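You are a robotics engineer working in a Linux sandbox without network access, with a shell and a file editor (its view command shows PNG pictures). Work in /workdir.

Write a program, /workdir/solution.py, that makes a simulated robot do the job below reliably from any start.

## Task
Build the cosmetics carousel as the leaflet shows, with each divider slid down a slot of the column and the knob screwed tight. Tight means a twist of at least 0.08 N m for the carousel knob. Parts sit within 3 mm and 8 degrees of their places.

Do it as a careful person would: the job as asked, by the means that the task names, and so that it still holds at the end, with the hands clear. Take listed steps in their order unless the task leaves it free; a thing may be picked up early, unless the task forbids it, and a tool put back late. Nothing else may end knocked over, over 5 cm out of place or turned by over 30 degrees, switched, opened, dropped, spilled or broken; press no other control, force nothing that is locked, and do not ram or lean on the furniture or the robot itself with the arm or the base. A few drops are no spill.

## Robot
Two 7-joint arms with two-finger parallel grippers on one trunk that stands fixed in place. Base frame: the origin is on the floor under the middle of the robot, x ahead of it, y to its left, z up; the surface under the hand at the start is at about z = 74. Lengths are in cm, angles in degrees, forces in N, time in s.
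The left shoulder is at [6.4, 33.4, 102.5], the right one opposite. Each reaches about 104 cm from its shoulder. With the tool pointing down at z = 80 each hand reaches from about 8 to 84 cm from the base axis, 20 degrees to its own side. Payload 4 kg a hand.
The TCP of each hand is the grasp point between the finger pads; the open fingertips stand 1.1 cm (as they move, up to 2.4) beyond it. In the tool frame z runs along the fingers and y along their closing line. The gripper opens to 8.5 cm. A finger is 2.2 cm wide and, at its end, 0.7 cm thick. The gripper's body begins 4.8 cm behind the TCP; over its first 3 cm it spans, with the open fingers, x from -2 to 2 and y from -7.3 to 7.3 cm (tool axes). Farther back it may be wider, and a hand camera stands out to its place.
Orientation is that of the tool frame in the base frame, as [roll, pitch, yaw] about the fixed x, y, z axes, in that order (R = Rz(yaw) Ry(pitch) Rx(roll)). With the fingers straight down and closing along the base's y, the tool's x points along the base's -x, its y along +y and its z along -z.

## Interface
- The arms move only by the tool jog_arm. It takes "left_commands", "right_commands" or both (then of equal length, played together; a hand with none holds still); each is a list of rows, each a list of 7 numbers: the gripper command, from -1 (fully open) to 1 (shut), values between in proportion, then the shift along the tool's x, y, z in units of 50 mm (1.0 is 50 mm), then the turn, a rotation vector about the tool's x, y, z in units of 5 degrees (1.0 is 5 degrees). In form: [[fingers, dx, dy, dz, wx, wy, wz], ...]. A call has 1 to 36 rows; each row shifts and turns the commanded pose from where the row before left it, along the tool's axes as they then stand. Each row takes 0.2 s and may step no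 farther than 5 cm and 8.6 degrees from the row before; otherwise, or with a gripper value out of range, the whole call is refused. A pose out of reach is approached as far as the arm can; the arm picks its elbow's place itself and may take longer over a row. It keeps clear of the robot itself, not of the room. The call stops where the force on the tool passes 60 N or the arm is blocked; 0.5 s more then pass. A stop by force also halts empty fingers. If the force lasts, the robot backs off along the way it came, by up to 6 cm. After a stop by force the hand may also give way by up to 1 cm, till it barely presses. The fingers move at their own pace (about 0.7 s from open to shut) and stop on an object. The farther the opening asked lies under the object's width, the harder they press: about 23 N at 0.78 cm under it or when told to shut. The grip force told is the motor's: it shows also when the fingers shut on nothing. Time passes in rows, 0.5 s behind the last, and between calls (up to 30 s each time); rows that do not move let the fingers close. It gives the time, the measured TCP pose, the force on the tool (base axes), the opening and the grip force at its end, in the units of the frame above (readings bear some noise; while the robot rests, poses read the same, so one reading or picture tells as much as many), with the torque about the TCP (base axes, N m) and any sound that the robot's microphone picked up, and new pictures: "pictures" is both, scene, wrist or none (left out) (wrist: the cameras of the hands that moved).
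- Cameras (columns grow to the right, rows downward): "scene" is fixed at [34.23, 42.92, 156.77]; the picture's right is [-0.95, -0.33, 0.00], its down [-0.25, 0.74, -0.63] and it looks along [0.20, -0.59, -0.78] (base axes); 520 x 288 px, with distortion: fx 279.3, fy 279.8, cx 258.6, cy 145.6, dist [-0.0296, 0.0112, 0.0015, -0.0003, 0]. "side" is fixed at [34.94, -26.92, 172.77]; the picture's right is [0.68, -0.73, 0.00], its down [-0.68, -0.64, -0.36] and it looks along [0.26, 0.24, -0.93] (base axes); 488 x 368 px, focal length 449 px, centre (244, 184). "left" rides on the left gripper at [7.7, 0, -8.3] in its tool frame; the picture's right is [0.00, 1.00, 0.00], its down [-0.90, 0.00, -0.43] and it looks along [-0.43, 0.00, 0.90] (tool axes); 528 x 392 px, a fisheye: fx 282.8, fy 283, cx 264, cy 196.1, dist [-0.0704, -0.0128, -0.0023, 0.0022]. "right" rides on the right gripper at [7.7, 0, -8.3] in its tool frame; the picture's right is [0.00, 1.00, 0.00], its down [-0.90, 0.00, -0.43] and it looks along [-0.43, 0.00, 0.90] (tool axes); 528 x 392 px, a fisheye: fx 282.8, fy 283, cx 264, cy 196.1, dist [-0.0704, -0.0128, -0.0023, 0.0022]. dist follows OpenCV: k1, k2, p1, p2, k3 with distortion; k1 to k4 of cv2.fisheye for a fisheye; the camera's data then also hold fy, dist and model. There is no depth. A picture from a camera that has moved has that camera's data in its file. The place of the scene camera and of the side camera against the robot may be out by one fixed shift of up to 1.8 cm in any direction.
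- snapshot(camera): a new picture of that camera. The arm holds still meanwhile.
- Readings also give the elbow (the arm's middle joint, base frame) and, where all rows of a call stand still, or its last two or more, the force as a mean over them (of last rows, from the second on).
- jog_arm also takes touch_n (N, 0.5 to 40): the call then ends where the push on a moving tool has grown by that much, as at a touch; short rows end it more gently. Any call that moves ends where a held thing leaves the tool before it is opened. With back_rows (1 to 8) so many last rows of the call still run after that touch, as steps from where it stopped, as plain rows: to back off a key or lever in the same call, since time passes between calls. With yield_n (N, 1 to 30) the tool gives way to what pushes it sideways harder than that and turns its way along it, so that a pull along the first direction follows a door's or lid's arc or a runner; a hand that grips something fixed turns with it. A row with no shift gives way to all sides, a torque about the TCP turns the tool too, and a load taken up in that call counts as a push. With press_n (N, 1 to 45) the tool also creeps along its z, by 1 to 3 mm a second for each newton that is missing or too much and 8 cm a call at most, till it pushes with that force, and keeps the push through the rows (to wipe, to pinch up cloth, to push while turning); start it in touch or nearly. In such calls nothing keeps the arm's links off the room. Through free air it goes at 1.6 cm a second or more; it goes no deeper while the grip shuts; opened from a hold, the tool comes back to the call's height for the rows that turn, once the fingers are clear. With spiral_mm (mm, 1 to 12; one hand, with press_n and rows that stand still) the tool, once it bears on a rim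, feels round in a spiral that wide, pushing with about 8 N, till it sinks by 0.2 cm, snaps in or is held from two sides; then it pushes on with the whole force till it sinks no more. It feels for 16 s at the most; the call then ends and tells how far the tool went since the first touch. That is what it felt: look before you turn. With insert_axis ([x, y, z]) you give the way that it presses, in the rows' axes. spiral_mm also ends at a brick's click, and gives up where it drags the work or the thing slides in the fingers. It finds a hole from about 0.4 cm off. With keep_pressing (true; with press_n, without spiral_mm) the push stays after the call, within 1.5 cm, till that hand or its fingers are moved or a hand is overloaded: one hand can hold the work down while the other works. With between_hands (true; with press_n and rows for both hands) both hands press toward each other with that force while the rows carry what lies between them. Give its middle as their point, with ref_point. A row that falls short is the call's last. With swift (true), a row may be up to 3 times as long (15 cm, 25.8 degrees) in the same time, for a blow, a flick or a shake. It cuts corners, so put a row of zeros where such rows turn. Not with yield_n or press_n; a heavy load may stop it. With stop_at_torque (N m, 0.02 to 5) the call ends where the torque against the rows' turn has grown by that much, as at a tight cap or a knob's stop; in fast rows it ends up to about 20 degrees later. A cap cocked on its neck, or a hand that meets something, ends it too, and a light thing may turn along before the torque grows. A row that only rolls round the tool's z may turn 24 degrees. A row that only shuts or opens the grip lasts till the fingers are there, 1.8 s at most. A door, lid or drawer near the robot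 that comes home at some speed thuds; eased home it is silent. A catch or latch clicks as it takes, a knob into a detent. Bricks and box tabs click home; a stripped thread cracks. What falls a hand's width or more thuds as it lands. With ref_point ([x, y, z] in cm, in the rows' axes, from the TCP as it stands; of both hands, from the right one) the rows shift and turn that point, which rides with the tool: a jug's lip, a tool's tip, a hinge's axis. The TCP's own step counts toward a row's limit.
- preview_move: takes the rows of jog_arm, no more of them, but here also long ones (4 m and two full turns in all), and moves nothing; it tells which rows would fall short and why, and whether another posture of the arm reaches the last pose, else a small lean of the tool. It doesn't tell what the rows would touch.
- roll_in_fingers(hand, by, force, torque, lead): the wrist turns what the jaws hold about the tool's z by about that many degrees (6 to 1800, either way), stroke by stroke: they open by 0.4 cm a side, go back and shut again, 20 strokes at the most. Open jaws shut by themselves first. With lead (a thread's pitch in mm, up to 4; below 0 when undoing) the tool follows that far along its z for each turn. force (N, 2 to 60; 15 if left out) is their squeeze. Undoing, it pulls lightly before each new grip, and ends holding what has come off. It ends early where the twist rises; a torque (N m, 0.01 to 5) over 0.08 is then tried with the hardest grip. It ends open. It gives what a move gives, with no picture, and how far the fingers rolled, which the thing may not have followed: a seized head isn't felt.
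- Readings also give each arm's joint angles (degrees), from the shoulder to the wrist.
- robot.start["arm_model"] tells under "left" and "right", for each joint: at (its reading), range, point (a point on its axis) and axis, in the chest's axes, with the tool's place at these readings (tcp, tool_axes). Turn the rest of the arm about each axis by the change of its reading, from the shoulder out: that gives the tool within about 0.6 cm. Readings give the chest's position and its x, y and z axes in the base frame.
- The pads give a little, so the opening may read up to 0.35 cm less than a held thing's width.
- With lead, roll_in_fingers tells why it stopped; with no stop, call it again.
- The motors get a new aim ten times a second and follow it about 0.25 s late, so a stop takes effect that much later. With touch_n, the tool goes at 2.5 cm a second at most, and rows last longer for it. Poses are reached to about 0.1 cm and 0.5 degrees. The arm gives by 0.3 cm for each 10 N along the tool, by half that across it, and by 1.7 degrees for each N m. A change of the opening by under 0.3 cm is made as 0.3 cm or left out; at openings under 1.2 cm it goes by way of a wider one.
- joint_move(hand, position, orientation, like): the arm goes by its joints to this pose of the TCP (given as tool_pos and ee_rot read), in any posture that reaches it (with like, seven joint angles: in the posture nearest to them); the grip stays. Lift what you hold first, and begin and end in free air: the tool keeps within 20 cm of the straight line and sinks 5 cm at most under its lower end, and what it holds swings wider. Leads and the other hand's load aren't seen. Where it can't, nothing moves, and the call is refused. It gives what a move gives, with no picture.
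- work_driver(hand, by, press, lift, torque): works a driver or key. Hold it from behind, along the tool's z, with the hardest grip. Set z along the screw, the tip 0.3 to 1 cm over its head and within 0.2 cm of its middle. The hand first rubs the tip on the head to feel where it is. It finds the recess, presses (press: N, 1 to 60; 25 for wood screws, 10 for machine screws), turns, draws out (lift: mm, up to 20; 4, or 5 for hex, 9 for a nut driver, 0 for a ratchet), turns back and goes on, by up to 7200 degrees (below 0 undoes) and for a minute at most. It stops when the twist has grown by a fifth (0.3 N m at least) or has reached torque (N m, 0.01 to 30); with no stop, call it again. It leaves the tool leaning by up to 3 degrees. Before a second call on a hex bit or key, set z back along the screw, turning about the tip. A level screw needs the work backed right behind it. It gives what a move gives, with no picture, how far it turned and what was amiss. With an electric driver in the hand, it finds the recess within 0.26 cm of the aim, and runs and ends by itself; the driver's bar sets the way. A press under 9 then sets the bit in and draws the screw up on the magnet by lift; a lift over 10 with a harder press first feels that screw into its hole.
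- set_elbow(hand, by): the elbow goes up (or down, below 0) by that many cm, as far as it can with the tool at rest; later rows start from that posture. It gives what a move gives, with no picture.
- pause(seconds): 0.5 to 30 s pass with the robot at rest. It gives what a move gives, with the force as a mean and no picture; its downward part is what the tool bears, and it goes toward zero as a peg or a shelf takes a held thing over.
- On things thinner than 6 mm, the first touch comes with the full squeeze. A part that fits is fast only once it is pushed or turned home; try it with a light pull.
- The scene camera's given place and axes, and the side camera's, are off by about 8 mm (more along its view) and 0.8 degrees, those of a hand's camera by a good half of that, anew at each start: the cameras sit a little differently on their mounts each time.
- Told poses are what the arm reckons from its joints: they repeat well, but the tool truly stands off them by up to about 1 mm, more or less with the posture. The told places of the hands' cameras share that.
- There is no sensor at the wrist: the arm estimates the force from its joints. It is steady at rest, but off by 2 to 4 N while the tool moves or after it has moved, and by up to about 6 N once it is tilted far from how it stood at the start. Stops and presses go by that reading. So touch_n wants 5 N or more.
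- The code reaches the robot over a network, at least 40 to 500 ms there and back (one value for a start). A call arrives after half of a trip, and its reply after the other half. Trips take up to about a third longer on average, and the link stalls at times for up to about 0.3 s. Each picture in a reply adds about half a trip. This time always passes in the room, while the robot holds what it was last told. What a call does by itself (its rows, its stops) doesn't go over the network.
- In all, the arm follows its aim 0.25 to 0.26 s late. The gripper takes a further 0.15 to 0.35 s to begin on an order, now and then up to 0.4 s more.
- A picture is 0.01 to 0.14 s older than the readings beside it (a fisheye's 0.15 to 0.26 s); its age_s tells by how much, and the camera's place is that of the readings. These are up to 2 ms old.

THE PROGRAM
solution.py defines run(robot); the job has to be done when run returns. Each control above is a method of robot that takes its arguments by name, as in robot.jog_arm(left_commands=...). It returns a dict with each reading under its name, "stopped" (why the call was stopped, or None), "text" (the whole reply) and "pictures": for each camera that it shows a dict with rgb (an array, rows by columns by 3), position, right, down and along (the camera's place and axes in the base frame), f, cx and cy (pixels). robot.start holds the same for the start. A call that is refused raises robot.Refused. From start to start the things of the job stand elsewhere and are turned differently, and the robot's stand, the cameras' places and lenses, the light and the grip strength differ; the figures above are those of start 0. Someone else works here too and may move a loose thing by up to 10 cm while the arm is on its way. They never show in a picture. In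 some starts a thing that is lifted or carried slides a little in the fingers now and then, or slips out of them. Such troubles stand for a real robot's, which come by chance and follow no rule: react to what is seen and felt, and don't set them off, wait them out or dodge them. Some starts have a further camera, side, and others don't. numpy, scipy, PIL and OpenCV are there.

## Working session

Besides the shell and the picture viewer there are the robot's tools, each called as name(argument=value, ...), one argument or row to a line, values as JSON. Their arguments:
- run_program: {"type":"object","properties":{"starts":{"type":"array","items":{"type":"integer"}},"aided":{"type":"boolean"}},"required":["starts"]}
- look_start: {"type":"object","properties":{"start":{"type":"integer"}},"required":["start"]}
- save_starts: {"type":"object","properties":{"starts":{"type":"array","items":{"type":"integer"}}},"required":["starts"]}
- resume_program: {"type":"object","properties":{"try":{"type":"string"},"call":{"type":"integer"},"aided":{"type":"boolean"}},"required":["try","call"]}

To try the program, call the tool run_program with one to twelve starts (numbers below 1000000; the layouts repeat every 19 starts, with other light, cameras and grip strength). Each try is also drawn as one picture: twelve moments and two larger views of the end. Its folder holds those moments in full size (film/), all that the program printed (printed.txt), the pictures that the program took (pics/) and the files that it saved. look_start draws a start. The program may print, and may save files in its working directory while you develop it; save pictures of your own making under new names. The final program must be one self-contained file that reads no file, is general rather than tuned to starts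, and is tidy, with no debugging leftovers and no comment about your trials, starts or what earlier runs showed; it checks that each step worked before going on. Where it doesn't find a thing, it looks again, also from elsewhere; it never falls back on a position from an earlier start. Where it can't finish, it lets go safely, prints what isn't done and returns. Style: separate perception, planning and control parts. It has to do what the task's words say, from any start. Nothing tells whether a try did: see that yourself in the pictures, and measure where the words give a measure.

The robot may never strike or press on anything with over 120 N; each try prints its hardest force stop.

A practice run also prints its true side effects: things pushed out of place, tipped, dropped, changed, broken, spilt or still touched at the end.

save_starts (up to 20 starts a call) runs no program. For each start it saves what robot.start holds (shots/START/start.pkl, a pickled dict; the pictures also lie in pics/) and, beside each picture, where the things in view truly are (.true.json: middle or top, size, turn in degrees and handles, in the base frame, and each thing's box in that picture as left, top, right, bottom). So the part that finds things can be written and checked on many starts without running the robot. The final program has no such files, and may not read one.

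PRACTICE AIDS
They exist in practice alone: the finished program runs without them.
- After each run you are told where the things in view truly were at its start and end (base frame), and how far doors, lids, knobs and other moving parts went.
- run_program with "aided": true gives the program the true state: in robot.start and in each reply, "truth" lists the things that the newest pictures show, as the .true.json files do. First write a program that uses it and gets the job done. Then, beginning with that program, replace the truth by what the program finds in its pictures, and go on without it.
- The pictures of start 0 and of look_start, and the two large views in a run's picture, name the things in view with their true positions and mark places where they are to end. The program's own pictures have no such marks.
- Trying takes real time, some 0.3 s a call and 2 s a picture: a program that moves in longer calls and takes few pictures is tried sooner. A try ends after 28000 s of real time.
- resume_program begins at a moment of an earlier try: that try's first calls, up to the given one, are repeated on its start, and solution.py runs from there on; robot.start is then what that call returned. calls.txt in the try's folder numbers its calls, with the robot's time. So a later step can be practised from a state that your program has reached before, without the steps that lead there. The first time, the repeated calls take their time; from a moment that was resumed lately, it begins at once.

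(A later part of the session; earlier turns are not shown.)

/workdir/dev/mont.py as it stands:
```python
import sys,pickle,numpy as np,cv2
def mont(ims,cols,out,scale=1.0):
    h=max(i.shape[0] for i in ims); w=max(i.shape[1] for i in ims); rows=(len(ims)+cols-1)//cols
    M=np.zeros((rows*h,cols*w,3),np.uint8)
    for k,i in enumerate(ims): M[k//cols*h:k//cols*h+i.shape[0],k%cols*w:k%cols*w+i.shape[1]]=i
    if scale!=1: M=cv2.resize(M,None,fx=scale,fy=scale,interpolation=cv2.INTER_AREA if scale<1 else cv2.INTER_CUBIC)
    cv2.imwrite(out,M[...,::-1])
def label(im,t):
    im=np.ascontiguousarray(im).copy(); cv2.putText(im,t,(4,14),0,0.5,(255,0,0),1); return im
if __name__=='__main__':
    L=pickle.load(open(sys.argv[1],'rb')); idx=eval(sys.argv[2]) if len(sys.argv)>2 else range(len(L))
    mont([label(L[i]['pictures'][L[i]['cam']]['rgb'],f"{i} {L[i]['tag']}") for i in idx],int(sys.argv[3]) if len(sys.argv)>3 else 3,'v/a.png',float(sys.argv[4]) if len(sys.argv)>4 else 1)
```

View /workdir/v/a.png

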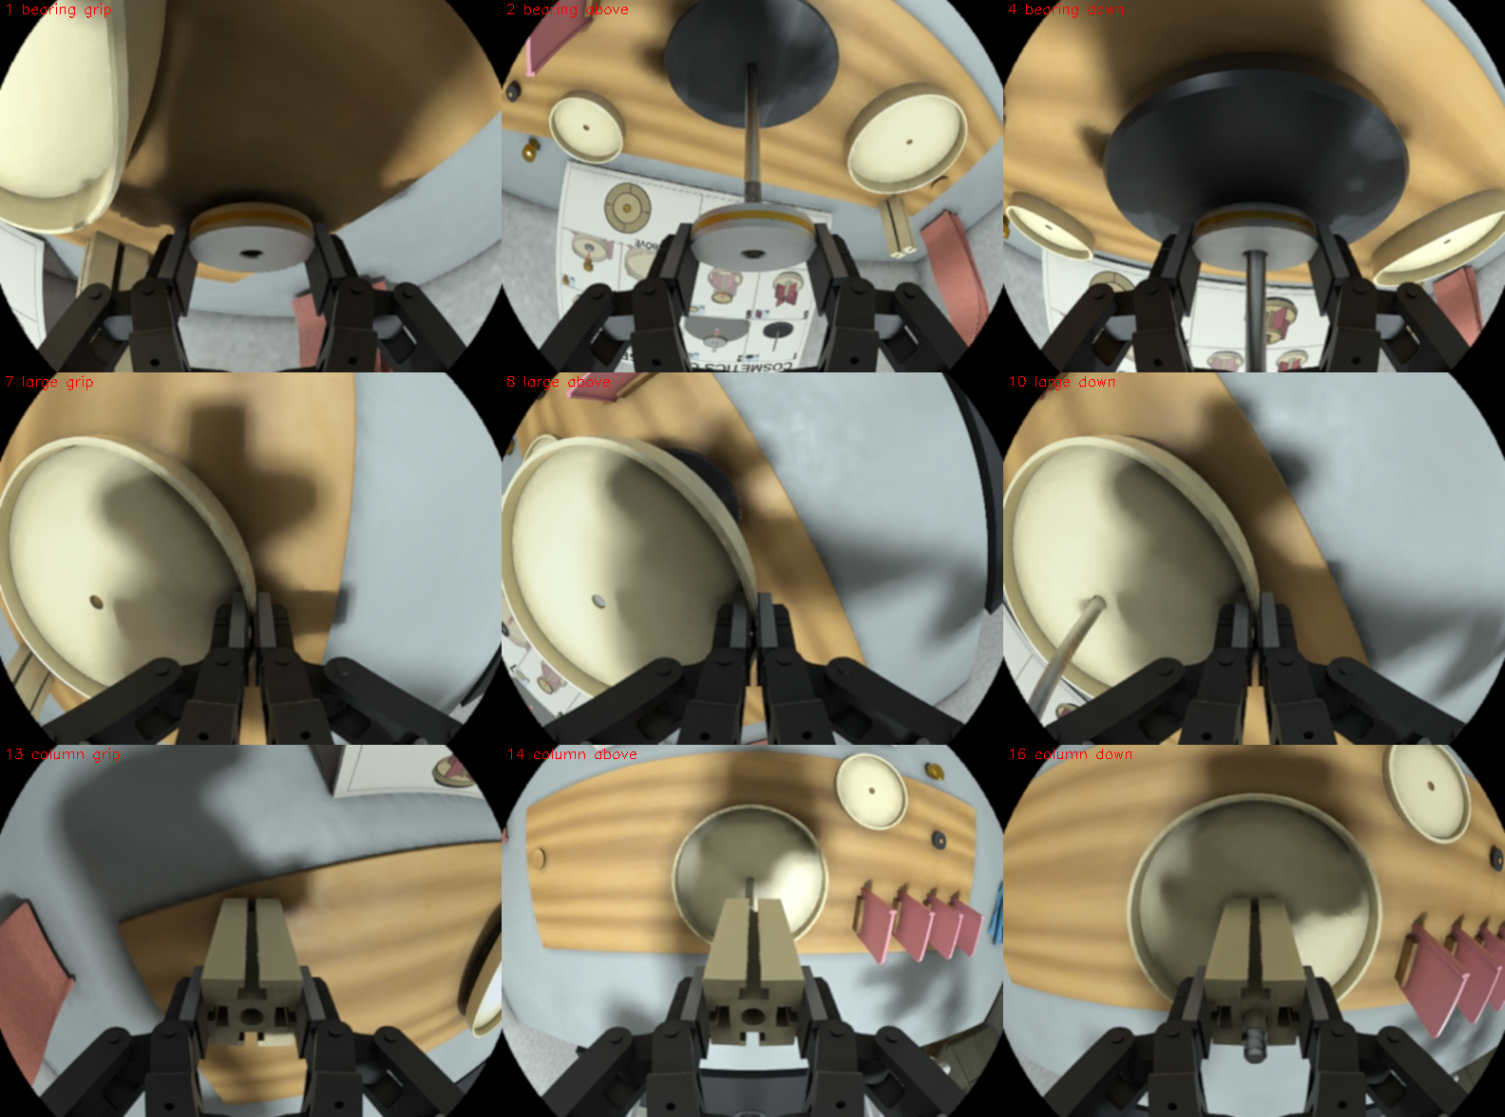

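run_program(
  starts=[3,7,15,13],
  aided=true,
)

```text
start 3: the program ran to its end; ended at 68 s after 51 calls; force stops 0; side effects: none; picture: runs/005_start3/film.png
truly, at the start (base frame, cm): thrust bearing middle [64.5, 34.5, 75.9], turned 90.0 degrees; large carousel dish middle [60.5, 20.5, 76.0], turned 90.0 degrees; slotted column middle [72.4, 29.1, 79.4], turned -15.0 degrees; pink divider middle [54.6, -15.0, 79.3], turned -180.0 degrees; pink divider middle [54.6, -21.0, 79.3], turned -180.0 degrees; pink divider middle [54.6, -27.0, 79.3], turned -180.0 degrees; pink divider middle [54.6, -33.0, 79.3], turned -180.0 degrees; small carousel dish middle [71.2, -15.3, 75.6], turned 74.0 degrees; carousel washer middle [66.5, -27.5, 75.9], turned 90.0 degrees; carousel knob middle [77.6, -26.9, 75.5], turned -119.0 degrees; carousel foot middle [59.0, 0.0, 81.9], turned 90.0 degrees; carousel parts board middle [61.5, 0.0, 75.3], turned -90.0 degrees
truly, at the end (base frame, cm): thrust bearing middle [64.5, 34.5, 75.9], turned 90.0 degrees; large carousel dish middle [60.5, 20.5, 76.0], turned 90.0 degrees; slotted column middle [58.9, 0.0, 81.0], turned -2.0 degrees; pink divider middle [54.6, 0.1, 80.9], turned 179.0 degrees; pink divider middle [58.8, -4.3, 80.9], turned -91.0 degrees; pink divider middle [54.6, -27.0, 79.3], turned -180.0 degrees; pink divider middle [54.6, -33.0, 79.3], turned -180.0 degrees; small carousel dish middle [71.2, -15.3, 75.6], turned 74.0 degrees; carousel washer middle [66.5, -27.5, 75.9], turned 90.0 degrees; carousel knob middle [77.6, -26.9, 75.5], turned -119.0 degrees; carousel foot middle [59.0, 0.0, 81.9], turned 90.0 degrees; carousel parts board middle [61.5, 0.0, 75.3], turned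 -90.0 degrees; carousel leaflet middle [89.2, 0.9, 87.3], turned -90.0 degrees

start 7: the program ran to its end; ended at 209 s after 21 calls; force stops 0; side effects: none; picture: runs/005_start7/film.png
truly, at the start (base frame, cm): thrust bearing middle [64.5, 34.5, 75.9], turned 90.0 degrees; large carousel dish middle [53.9, 19.1, 76.0], turned -70.0 degrees; slotted column middle [41.6, 42.2, 75.8], turned 148.0 degrees; pink divider middle [54.6, -15.0, 79.3], turned -180.0 degrees; pink divider middle [54.6, -21.0, 79.3], turned -180.0 degrees; pink divider middle [54.6, -27.0, 79.3], turned -180.0 degrees; pink divider middle [54.6, -33.0, 79.3], turned -180.0 degrees; small carousel dish middle [65.9, -17.2, 75.6], turned -168.0 degrees; carousel washer middle [66.5, -27.5, 75.9], turned 90.0 degrees; carousel knob middle [52.7, -45.6, 75.5], turned -27.0 degrees; carousel foot middle [59.0, 0.0, 81.9], turned 90.0 degrees; carousel parts board middle [61.5, 0.0, 75.3], turned -90.0 degrees
truly, at the end (base frame, cm): thrust bearing middle [64.5, 34.5, 75.9], turned 90.0 degrees; large carousel dish middle [53.9, 19.1, 76.0], turned -70.0 degrees; slotted column middle [41.6, 42.2, 75.8], turned 148.0 degrees; pink divider middle [54.6, -15.0, 79.3], turned -180.0 degrees; pink divider middle [54.6, -21.0, 79.3], turned -180.0 degrees; pink divider middle [54.6, -27.0, 79.3], turned -180.0 degrees; pink divider middle [54.6, -33.0, 79.3], turned -180.0 degrees; small carousel dish middle [65.9, -17.2, 75.6], turned -168.0 degrees; carousel washer middle [66.5, -27.5, 75.9], turned 90.0 degrees; carousel knob middle [58.9, 0.0, 89.2], turned -29.0 degrees; carousel foot middle [58.9, 0.0, 81.9], turned 85.0 degrees; carousel parts board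 middle [61.5, 0.0, 75.3], turned -90.0 degrees; carousel leaflet middle [89.3, -3.2, 87.3], turned -90.0 degrees

start 15: the program ran to its end; ended at 48 s after 30 calls; force stops 0; side effects: none; picture: runs/005_start15/film.png
truly, at the start (base frame, cm): thrust bearing middle [64.5, 39.5, 75.9], turned 90.0 degrees; large carousel dish middle [45.2, 26.5, 75.8], turned 159.0 degrees; slotted column middle [53.3, 49.4, 78.5], turned 122.0 degrees; pink divider middle [54.6, -10.0, 79.3], turned -180.0 degrees; pink divider middle [54.6, -16.0, 79.3], turned -180.0 degrees; pink divider middle [54.6, -22.0, 79.3], turned -180.0 degrees; pink divider middle [54.6, -28.0, 79.3], turned -180.0 degrees; small carousel dish middle [68.5, -32.1, 75.6], turned 166.0 degrees; carousel washer middle [66.5, -22.5, 75.9], turned 90.0 degrees; carousel knob middle [53.6, -41.5, 75.5], turned -111.0 degrees; carousel foot middle [59.0, 5.0, 81.9], turned 90.0 degrees; carousel parts board middle [61.5, 5.0, 75.3], turned -90.0 degrees
truly, at the end (base frame, cm): thrust bearing middle [64.5, 39.5, 75.9], turned 90.0 degrees; large carousel dish middle [45.2, 26.5, 75.8], turned 159.0 degrees; slotted column middle [53.3, 49.4, 78.5], turned 122.0 degrees; pink divider middle [54.6, -10.0, 79.3], turned -180.0 degrees; pink divider middle [54.6, -16.0, 79.3], turned -180.0 degrees; pink divider middle [54.6, -22.0, 79.3], turned -180.0 degrees; pink divider middle [54.6, -28.0, 79.3], turned -180.0 degrees; small carousel dish middle [59.0, 5.0, 77.6], turned 163.0 degrees; carousel washer middle [59.0, 5.0, 76.7], turned 90.0 degrees; carousel knob middle [53.6, -41.5, 75.5], turned -111.0 degrees; carousel foot middle [59.0, 5.0, 81.9], turned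 90.0 degrees; carousel parts board middle [61.5, 5.0, 75.3], turned -90.0 degrees; carousel leaflet middle [88.9, 2.4, 87.3], turned -88.0 degrees

start 13: the program ran to its end; ended at 17 s after 10 calls; force stops 0; side effects: none; picture: runs/005_start13/film.png
truly, at the start (base frame, cm): thrust bearing middle [64.5, 34.5, 75.9], turned 90.0 degrees; large carousel dish middle [57.5, 21.4, 76.0], turned -3.0 degrees; slotted column middle [74.0, 11.0, 79.4], turned 127.0 degrees; pink divider middle [54.6, -15.0, 79.3], turned -180.0 degrees; pink divider middle [54.6, -21.0, 79.3], turned -180.0 degrees; pink divider middle [54.6, -27.0, 79.3], turned -180.0 degrees; pink divider middle [54.6, -33.0, 79.3], turned -180.0 degrees; small carousel dish middle [56.4, -42.9, 75.3], turned 1.0 degrees; carousel washer middle [66.5, -27.5, 75.9], turned 90.0 degrees; carousel knob middle [76.7, -11.2, 75.3], turned -99.0 degrees; carousel foot middle [59.0, 0.0, 81.9], turned 90.0 degrees; carousel parts board middle [61.5, 0.0, 75.3], turned -90.0 degrees; blue t-shirt middle [58.3, -60.5, 77.2], its own corners (two of the hem, then the upper outer ends) [[50.4, -61.0, 74.1], [57.6, -60.2, 74.1], [63.3, -70.4, 74.1], [52.8, -52.9, 74.1]], the middle of its top edge [66.7, -62.8, 74.5], 21% lying open; carousel leaflet middle [89.1, 1.4, 87.3], turned -90.0 degrees
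truly, at the end (base frame, cm): thrust bearing middle [64.5, 34.5, 75.9], turned 90.0 degrees; large carousel dish middle [57.5, 21.4, 76.0], turned -3.0 degrees; slotted column middle [74.0, 11.0, 79.4], turned 127.0 degrees; pink divider middle [54.6, -15.0, 79.3], turned -180.0 degrees; pink divider middle [54.6, -21.0, 79.3], turned -180.0 degrees; pink divider middle [54.6, -27.0, 79.3], turned -180.0 degrees; pink divider middle [54.6, -33.0, 79.3], turned -180.0 degrees; small carousel dish middle [56.4, -42.9, 75.3], turned 1.0 degrees; carousel washer middle [66.5, -27.5, 75.9], turned 90.0 degrees; carousel knob middle [76.7, -11.2, 75.3], turned -99.0 degrees; carousel foot middle [59.0, 0.0, 81.9], turned 90.0 degrees; carousel parts board middle [61.5, 0.0, 75.3], turned -90.0 degrees; carousel leaflet middle [89.1, 1.4, 87.3], turned -90.0 degrees
```

```bash
cd /workdir; grep -v "^snap" runs/005_start7/out.txt | sed -e "s/'chest.*1.0\]\], //" -e "s/'right_elbow[^]]*\], //" | cut -c1-600; echo; grep -v "^snap" runs/005_start3/out.txt | tail -32 | cut -c1-150|head -16; python3 - <<'E'
import sys,pickle; sys.path.insert(0,'dev')
from mont import *
ims=[]
for s,idx in ((3,[9,10,11]),(7,[1,2,4,5]),(15,[1,2]),(13,[0,1,3])):
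    L=pickle.load(open(f'runs/005_start{s}/log.pkl','rb'))
    ims+=[label(L[i]['pictures'][L[i]['cam']]['rgb'],f"{s}/{i} {L[i]['tag']}") for i in idx]
mont(ims,4,'v/a.png',0.9)
E
```

```text
6.7 r 28 [ 52.7 -45.6  82. ] err [-0.05 -0.03  0.03] [ 0.  -0.  -0.2] F [1.9, 0.4, 0.5] w 5.04 [-24  40 -13  96  12  45   5]
8.1 r 3 [ 52.7 -45.6  77. ] err [ 0.   -0.01 -0.01] [ 0.   0.1 -0.2] F [0.5, 1.7, -0.1] w 5.04 [-22  45 -11  98  13  39   4]
9.5 grip 0 2.75 41.7 [0.4, 1.5, -0.6]
11.5 r 6 [ 52.7 -45.6  93.5] err [ 0.04 -0.01  0.05] [-0.   0.1  0.3] F [-1.4, -0.8, 1.5] w 2.75 [-25  30 -15  88   8  63   8]
14.2 r 10 [59.  0. 93.] err [ 0.05  0.04 -0.06] [ 0.  -0.  -0.1] F [-0.2, 1.2, 0.4] w 2.75 [ 26  50 -15  52  12  79 -38]
15.1 r 1 [59.   0.  92.5] err [-0.07 -0.04  0.03] [-0.1  0.  -0.1] F [0.0, -0.7, 0.2] w 2.75 [ 26  50 -15  53  12  78 -38]
STOP stopped in row 5 (right hand): the force on the tool changed by as much as was asked; the commanded pose now lies on the row's line, as far along as the tool got
16.7 r 7 [59.   0.  89.5] err [0.01 0.01 2.  ] [-0.1  0.  -0.1] F [-0.3, -1.4, 2.0] w 2.75 [ 26  50 -15  54  12  77 -38]
{'stopped': None, 't': 76.5, 'right_tool_pos': [58.99, -0.01, 91.21], 'right_ee_rot': [179.6, -0.4, -0.4], 'right_force': [0.2, -0.7, 2.1], 'right_mean force': [0.3, -0.77, 2.06], 'right_torque': [0.1, 0.01, -0.04], 'right_grip_width': 4.12, 'right_grip_force': 0.1, 'right_joint angles': [30.5, 49.5, -3.7, 54.8, 3.4, 75.7, -34.2], 'fingers rolled': 720.0, 'strokes': 6, 'pictures': {}}
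knob [([59.0, 0.0, 89.7], -27.0, 0)]
{'stopped': None, 't': 138.1, 'right_tool_pos': [58.96, -0.01, 91.08], 'right_ee_rot': [179.4, -0.1, -1.1], 'right_force': [-0.2, -1.2, 1.5], 'right_mean force': [-0.17, -1.21, 1.36], 'right_torque': [0.21, -0.05, 0.05], 'right_grip_width': 4.12, 'right_grip_force': 0.0, 'right_joint angles': [31.7, 49.6, -0.9, 54.5, 1.2, 76.1, -33.6], 'fingers rolled': 720.0, 'strokes': 6, 'pictures': {}}
knob [([59.0, 0.0, 89.4], -30.0, 0)]
{'stopped': 'the twist at the wrist rose to the torque asked for', 't': 206.6, 'right_tool_pos': [58.96, -0.04, 91.02], 'right_ee_rot': [179.6, 0.1, 0.3], 'right_force': [0.3, -0.9, 1.0], 'right_mean force': [0.25, -0.76, 1.11], 'right_torque': [0.12, 0.04, 0.03], 'right_grip_width': 4.12, 'right_grip_force': 0.1, 'right_joint angles': [31.7, 49.6, -0.5, 54.7, 0.7, 76.0, -31.9], 'fingers rolled': 687.0, 'strokes': 7, 'pictures': {}}
knob [([58.9, 0.0, 89.2], -29.0, 0)]
207.9 grip 6 6.0 0.1 [0.3, -0.8, 1.1]
209.1 r 3 [ 5.896e+01 -4.000e-02  9.600e+01] err [-0.02  0.    0.09] [ 0.1 -0.1 -0. ] F [0.3, -1.2, 1.8] w 6.0 [ 32  48   0  49   1  84 -32]
knob [([58.9, 0.0, 89.2], -29.0, 0)]

STOP stopped in row 22 (left hand): the force on the tool changed by as much as was asked; the commanded pose now lies on the row's line, as far along
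20.6 l 24 [59.   0.  83.5] err [-0.02 -0.05  1.99] [ 0.   0.2 -0.2] F [-0.3, 1.0, 1.9] w 3.6 [ 35  52   8  60  -7  69 -28]
21.9 grip 5 5.04 0.2 [-0.5, 0.3, 1.2]
23.9 l 4 [ 5.895e+01 -9.000e-02  9.600e+01] err [ 0.03  0.05 -0.03] [0. 0. 0.] F [-0.4, -0.6, 0.3] w 5.04 [ 35  48   8  49  -6  84 -29]
column [([58.9, 0.0, 81.0], -1.0, 0)]
26.1 l 7 [ 45.  30. 100.] err [-0.08  0.06 -0.09] [-0.1  0.1 -0.2] F [1.8, -2.7, 1.4] w 5.04 [ 13  14  11 100  -3  67  -1]
32.5 r 26 [ 55.1  -15.    88.75] err [ 0.07  0.01 -0.02] [-0.1  0.  -0.2] F [1.2, 0.9, -0.5] w 2.95 [ 11  38 -16  84  12  60 -29]
33.9 r 3 [ 55.1  -15.    83.75] err [-0.01 -0.08  0.01] [0.3 0.  0.3] F [-0.8, 2.3, 0.3] w 2.95 [ 11  42 -15  87  12  52 -29]
35.2 grip 0 0.41 38.9 [-1.0, 2.2, 0.3]
37.0 r 6 [ 55.1 -15.   96. ] err [-0.05  0.01 -0.02] [-0.2  0.1 -0.2] F [1.6, 3.2, -2.1] w 0.41 [ 10  34 -18  77  11  71 -28]
{'name': 'slotted column', 'centre': [58.9, 0.0, 81.0], 'size': [3.6, 3.6, 9.0], 'yaw': -1.0, 'tilt': 0, 'foot_top_z': [76.5, 85.5]}
38.8 r 5 [5.505e+01 7.000e-02 9.500e+01] err [0.05 0.05 0.04] [-0.1  0.  -0. ] F [-0.2, 0.3, 0.9] w 0.41 [ 27  44 -16  60  11  77 -42]
39.6 r 1 [5.505e+01 7.000e-02 9.500e+01] err [-0.04 -0.03  0.02] [-0.1  0.  -0. ] F [-0.2, 0.5, 1.2] w 0.41 [ 27  44 -16  60  11  77 -42]
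41.4 r 6 [5.505e+01 7.000e-02 9.300e+01] err [ 0.03  0.02 -0.09] [ 0.4 -0.1  0. ] F [-0.7, -0.1, 0.4] w 0.41 [ 26  45 -16  63  11  74 -42]
STOP stopped in row 18 (right hand): the force on the tool changed by as much as was asked; the commanded pose now lies on the row's line, as far alon
45.6 r 18 [55.08  0.09 83.91] err [ 0.01 -0.01  1.43] [0.  0.1 0. ] F [-1.0, 1.6, 1.2] w 0.41 [ 27  49 -14  69  12  63 -43]
```

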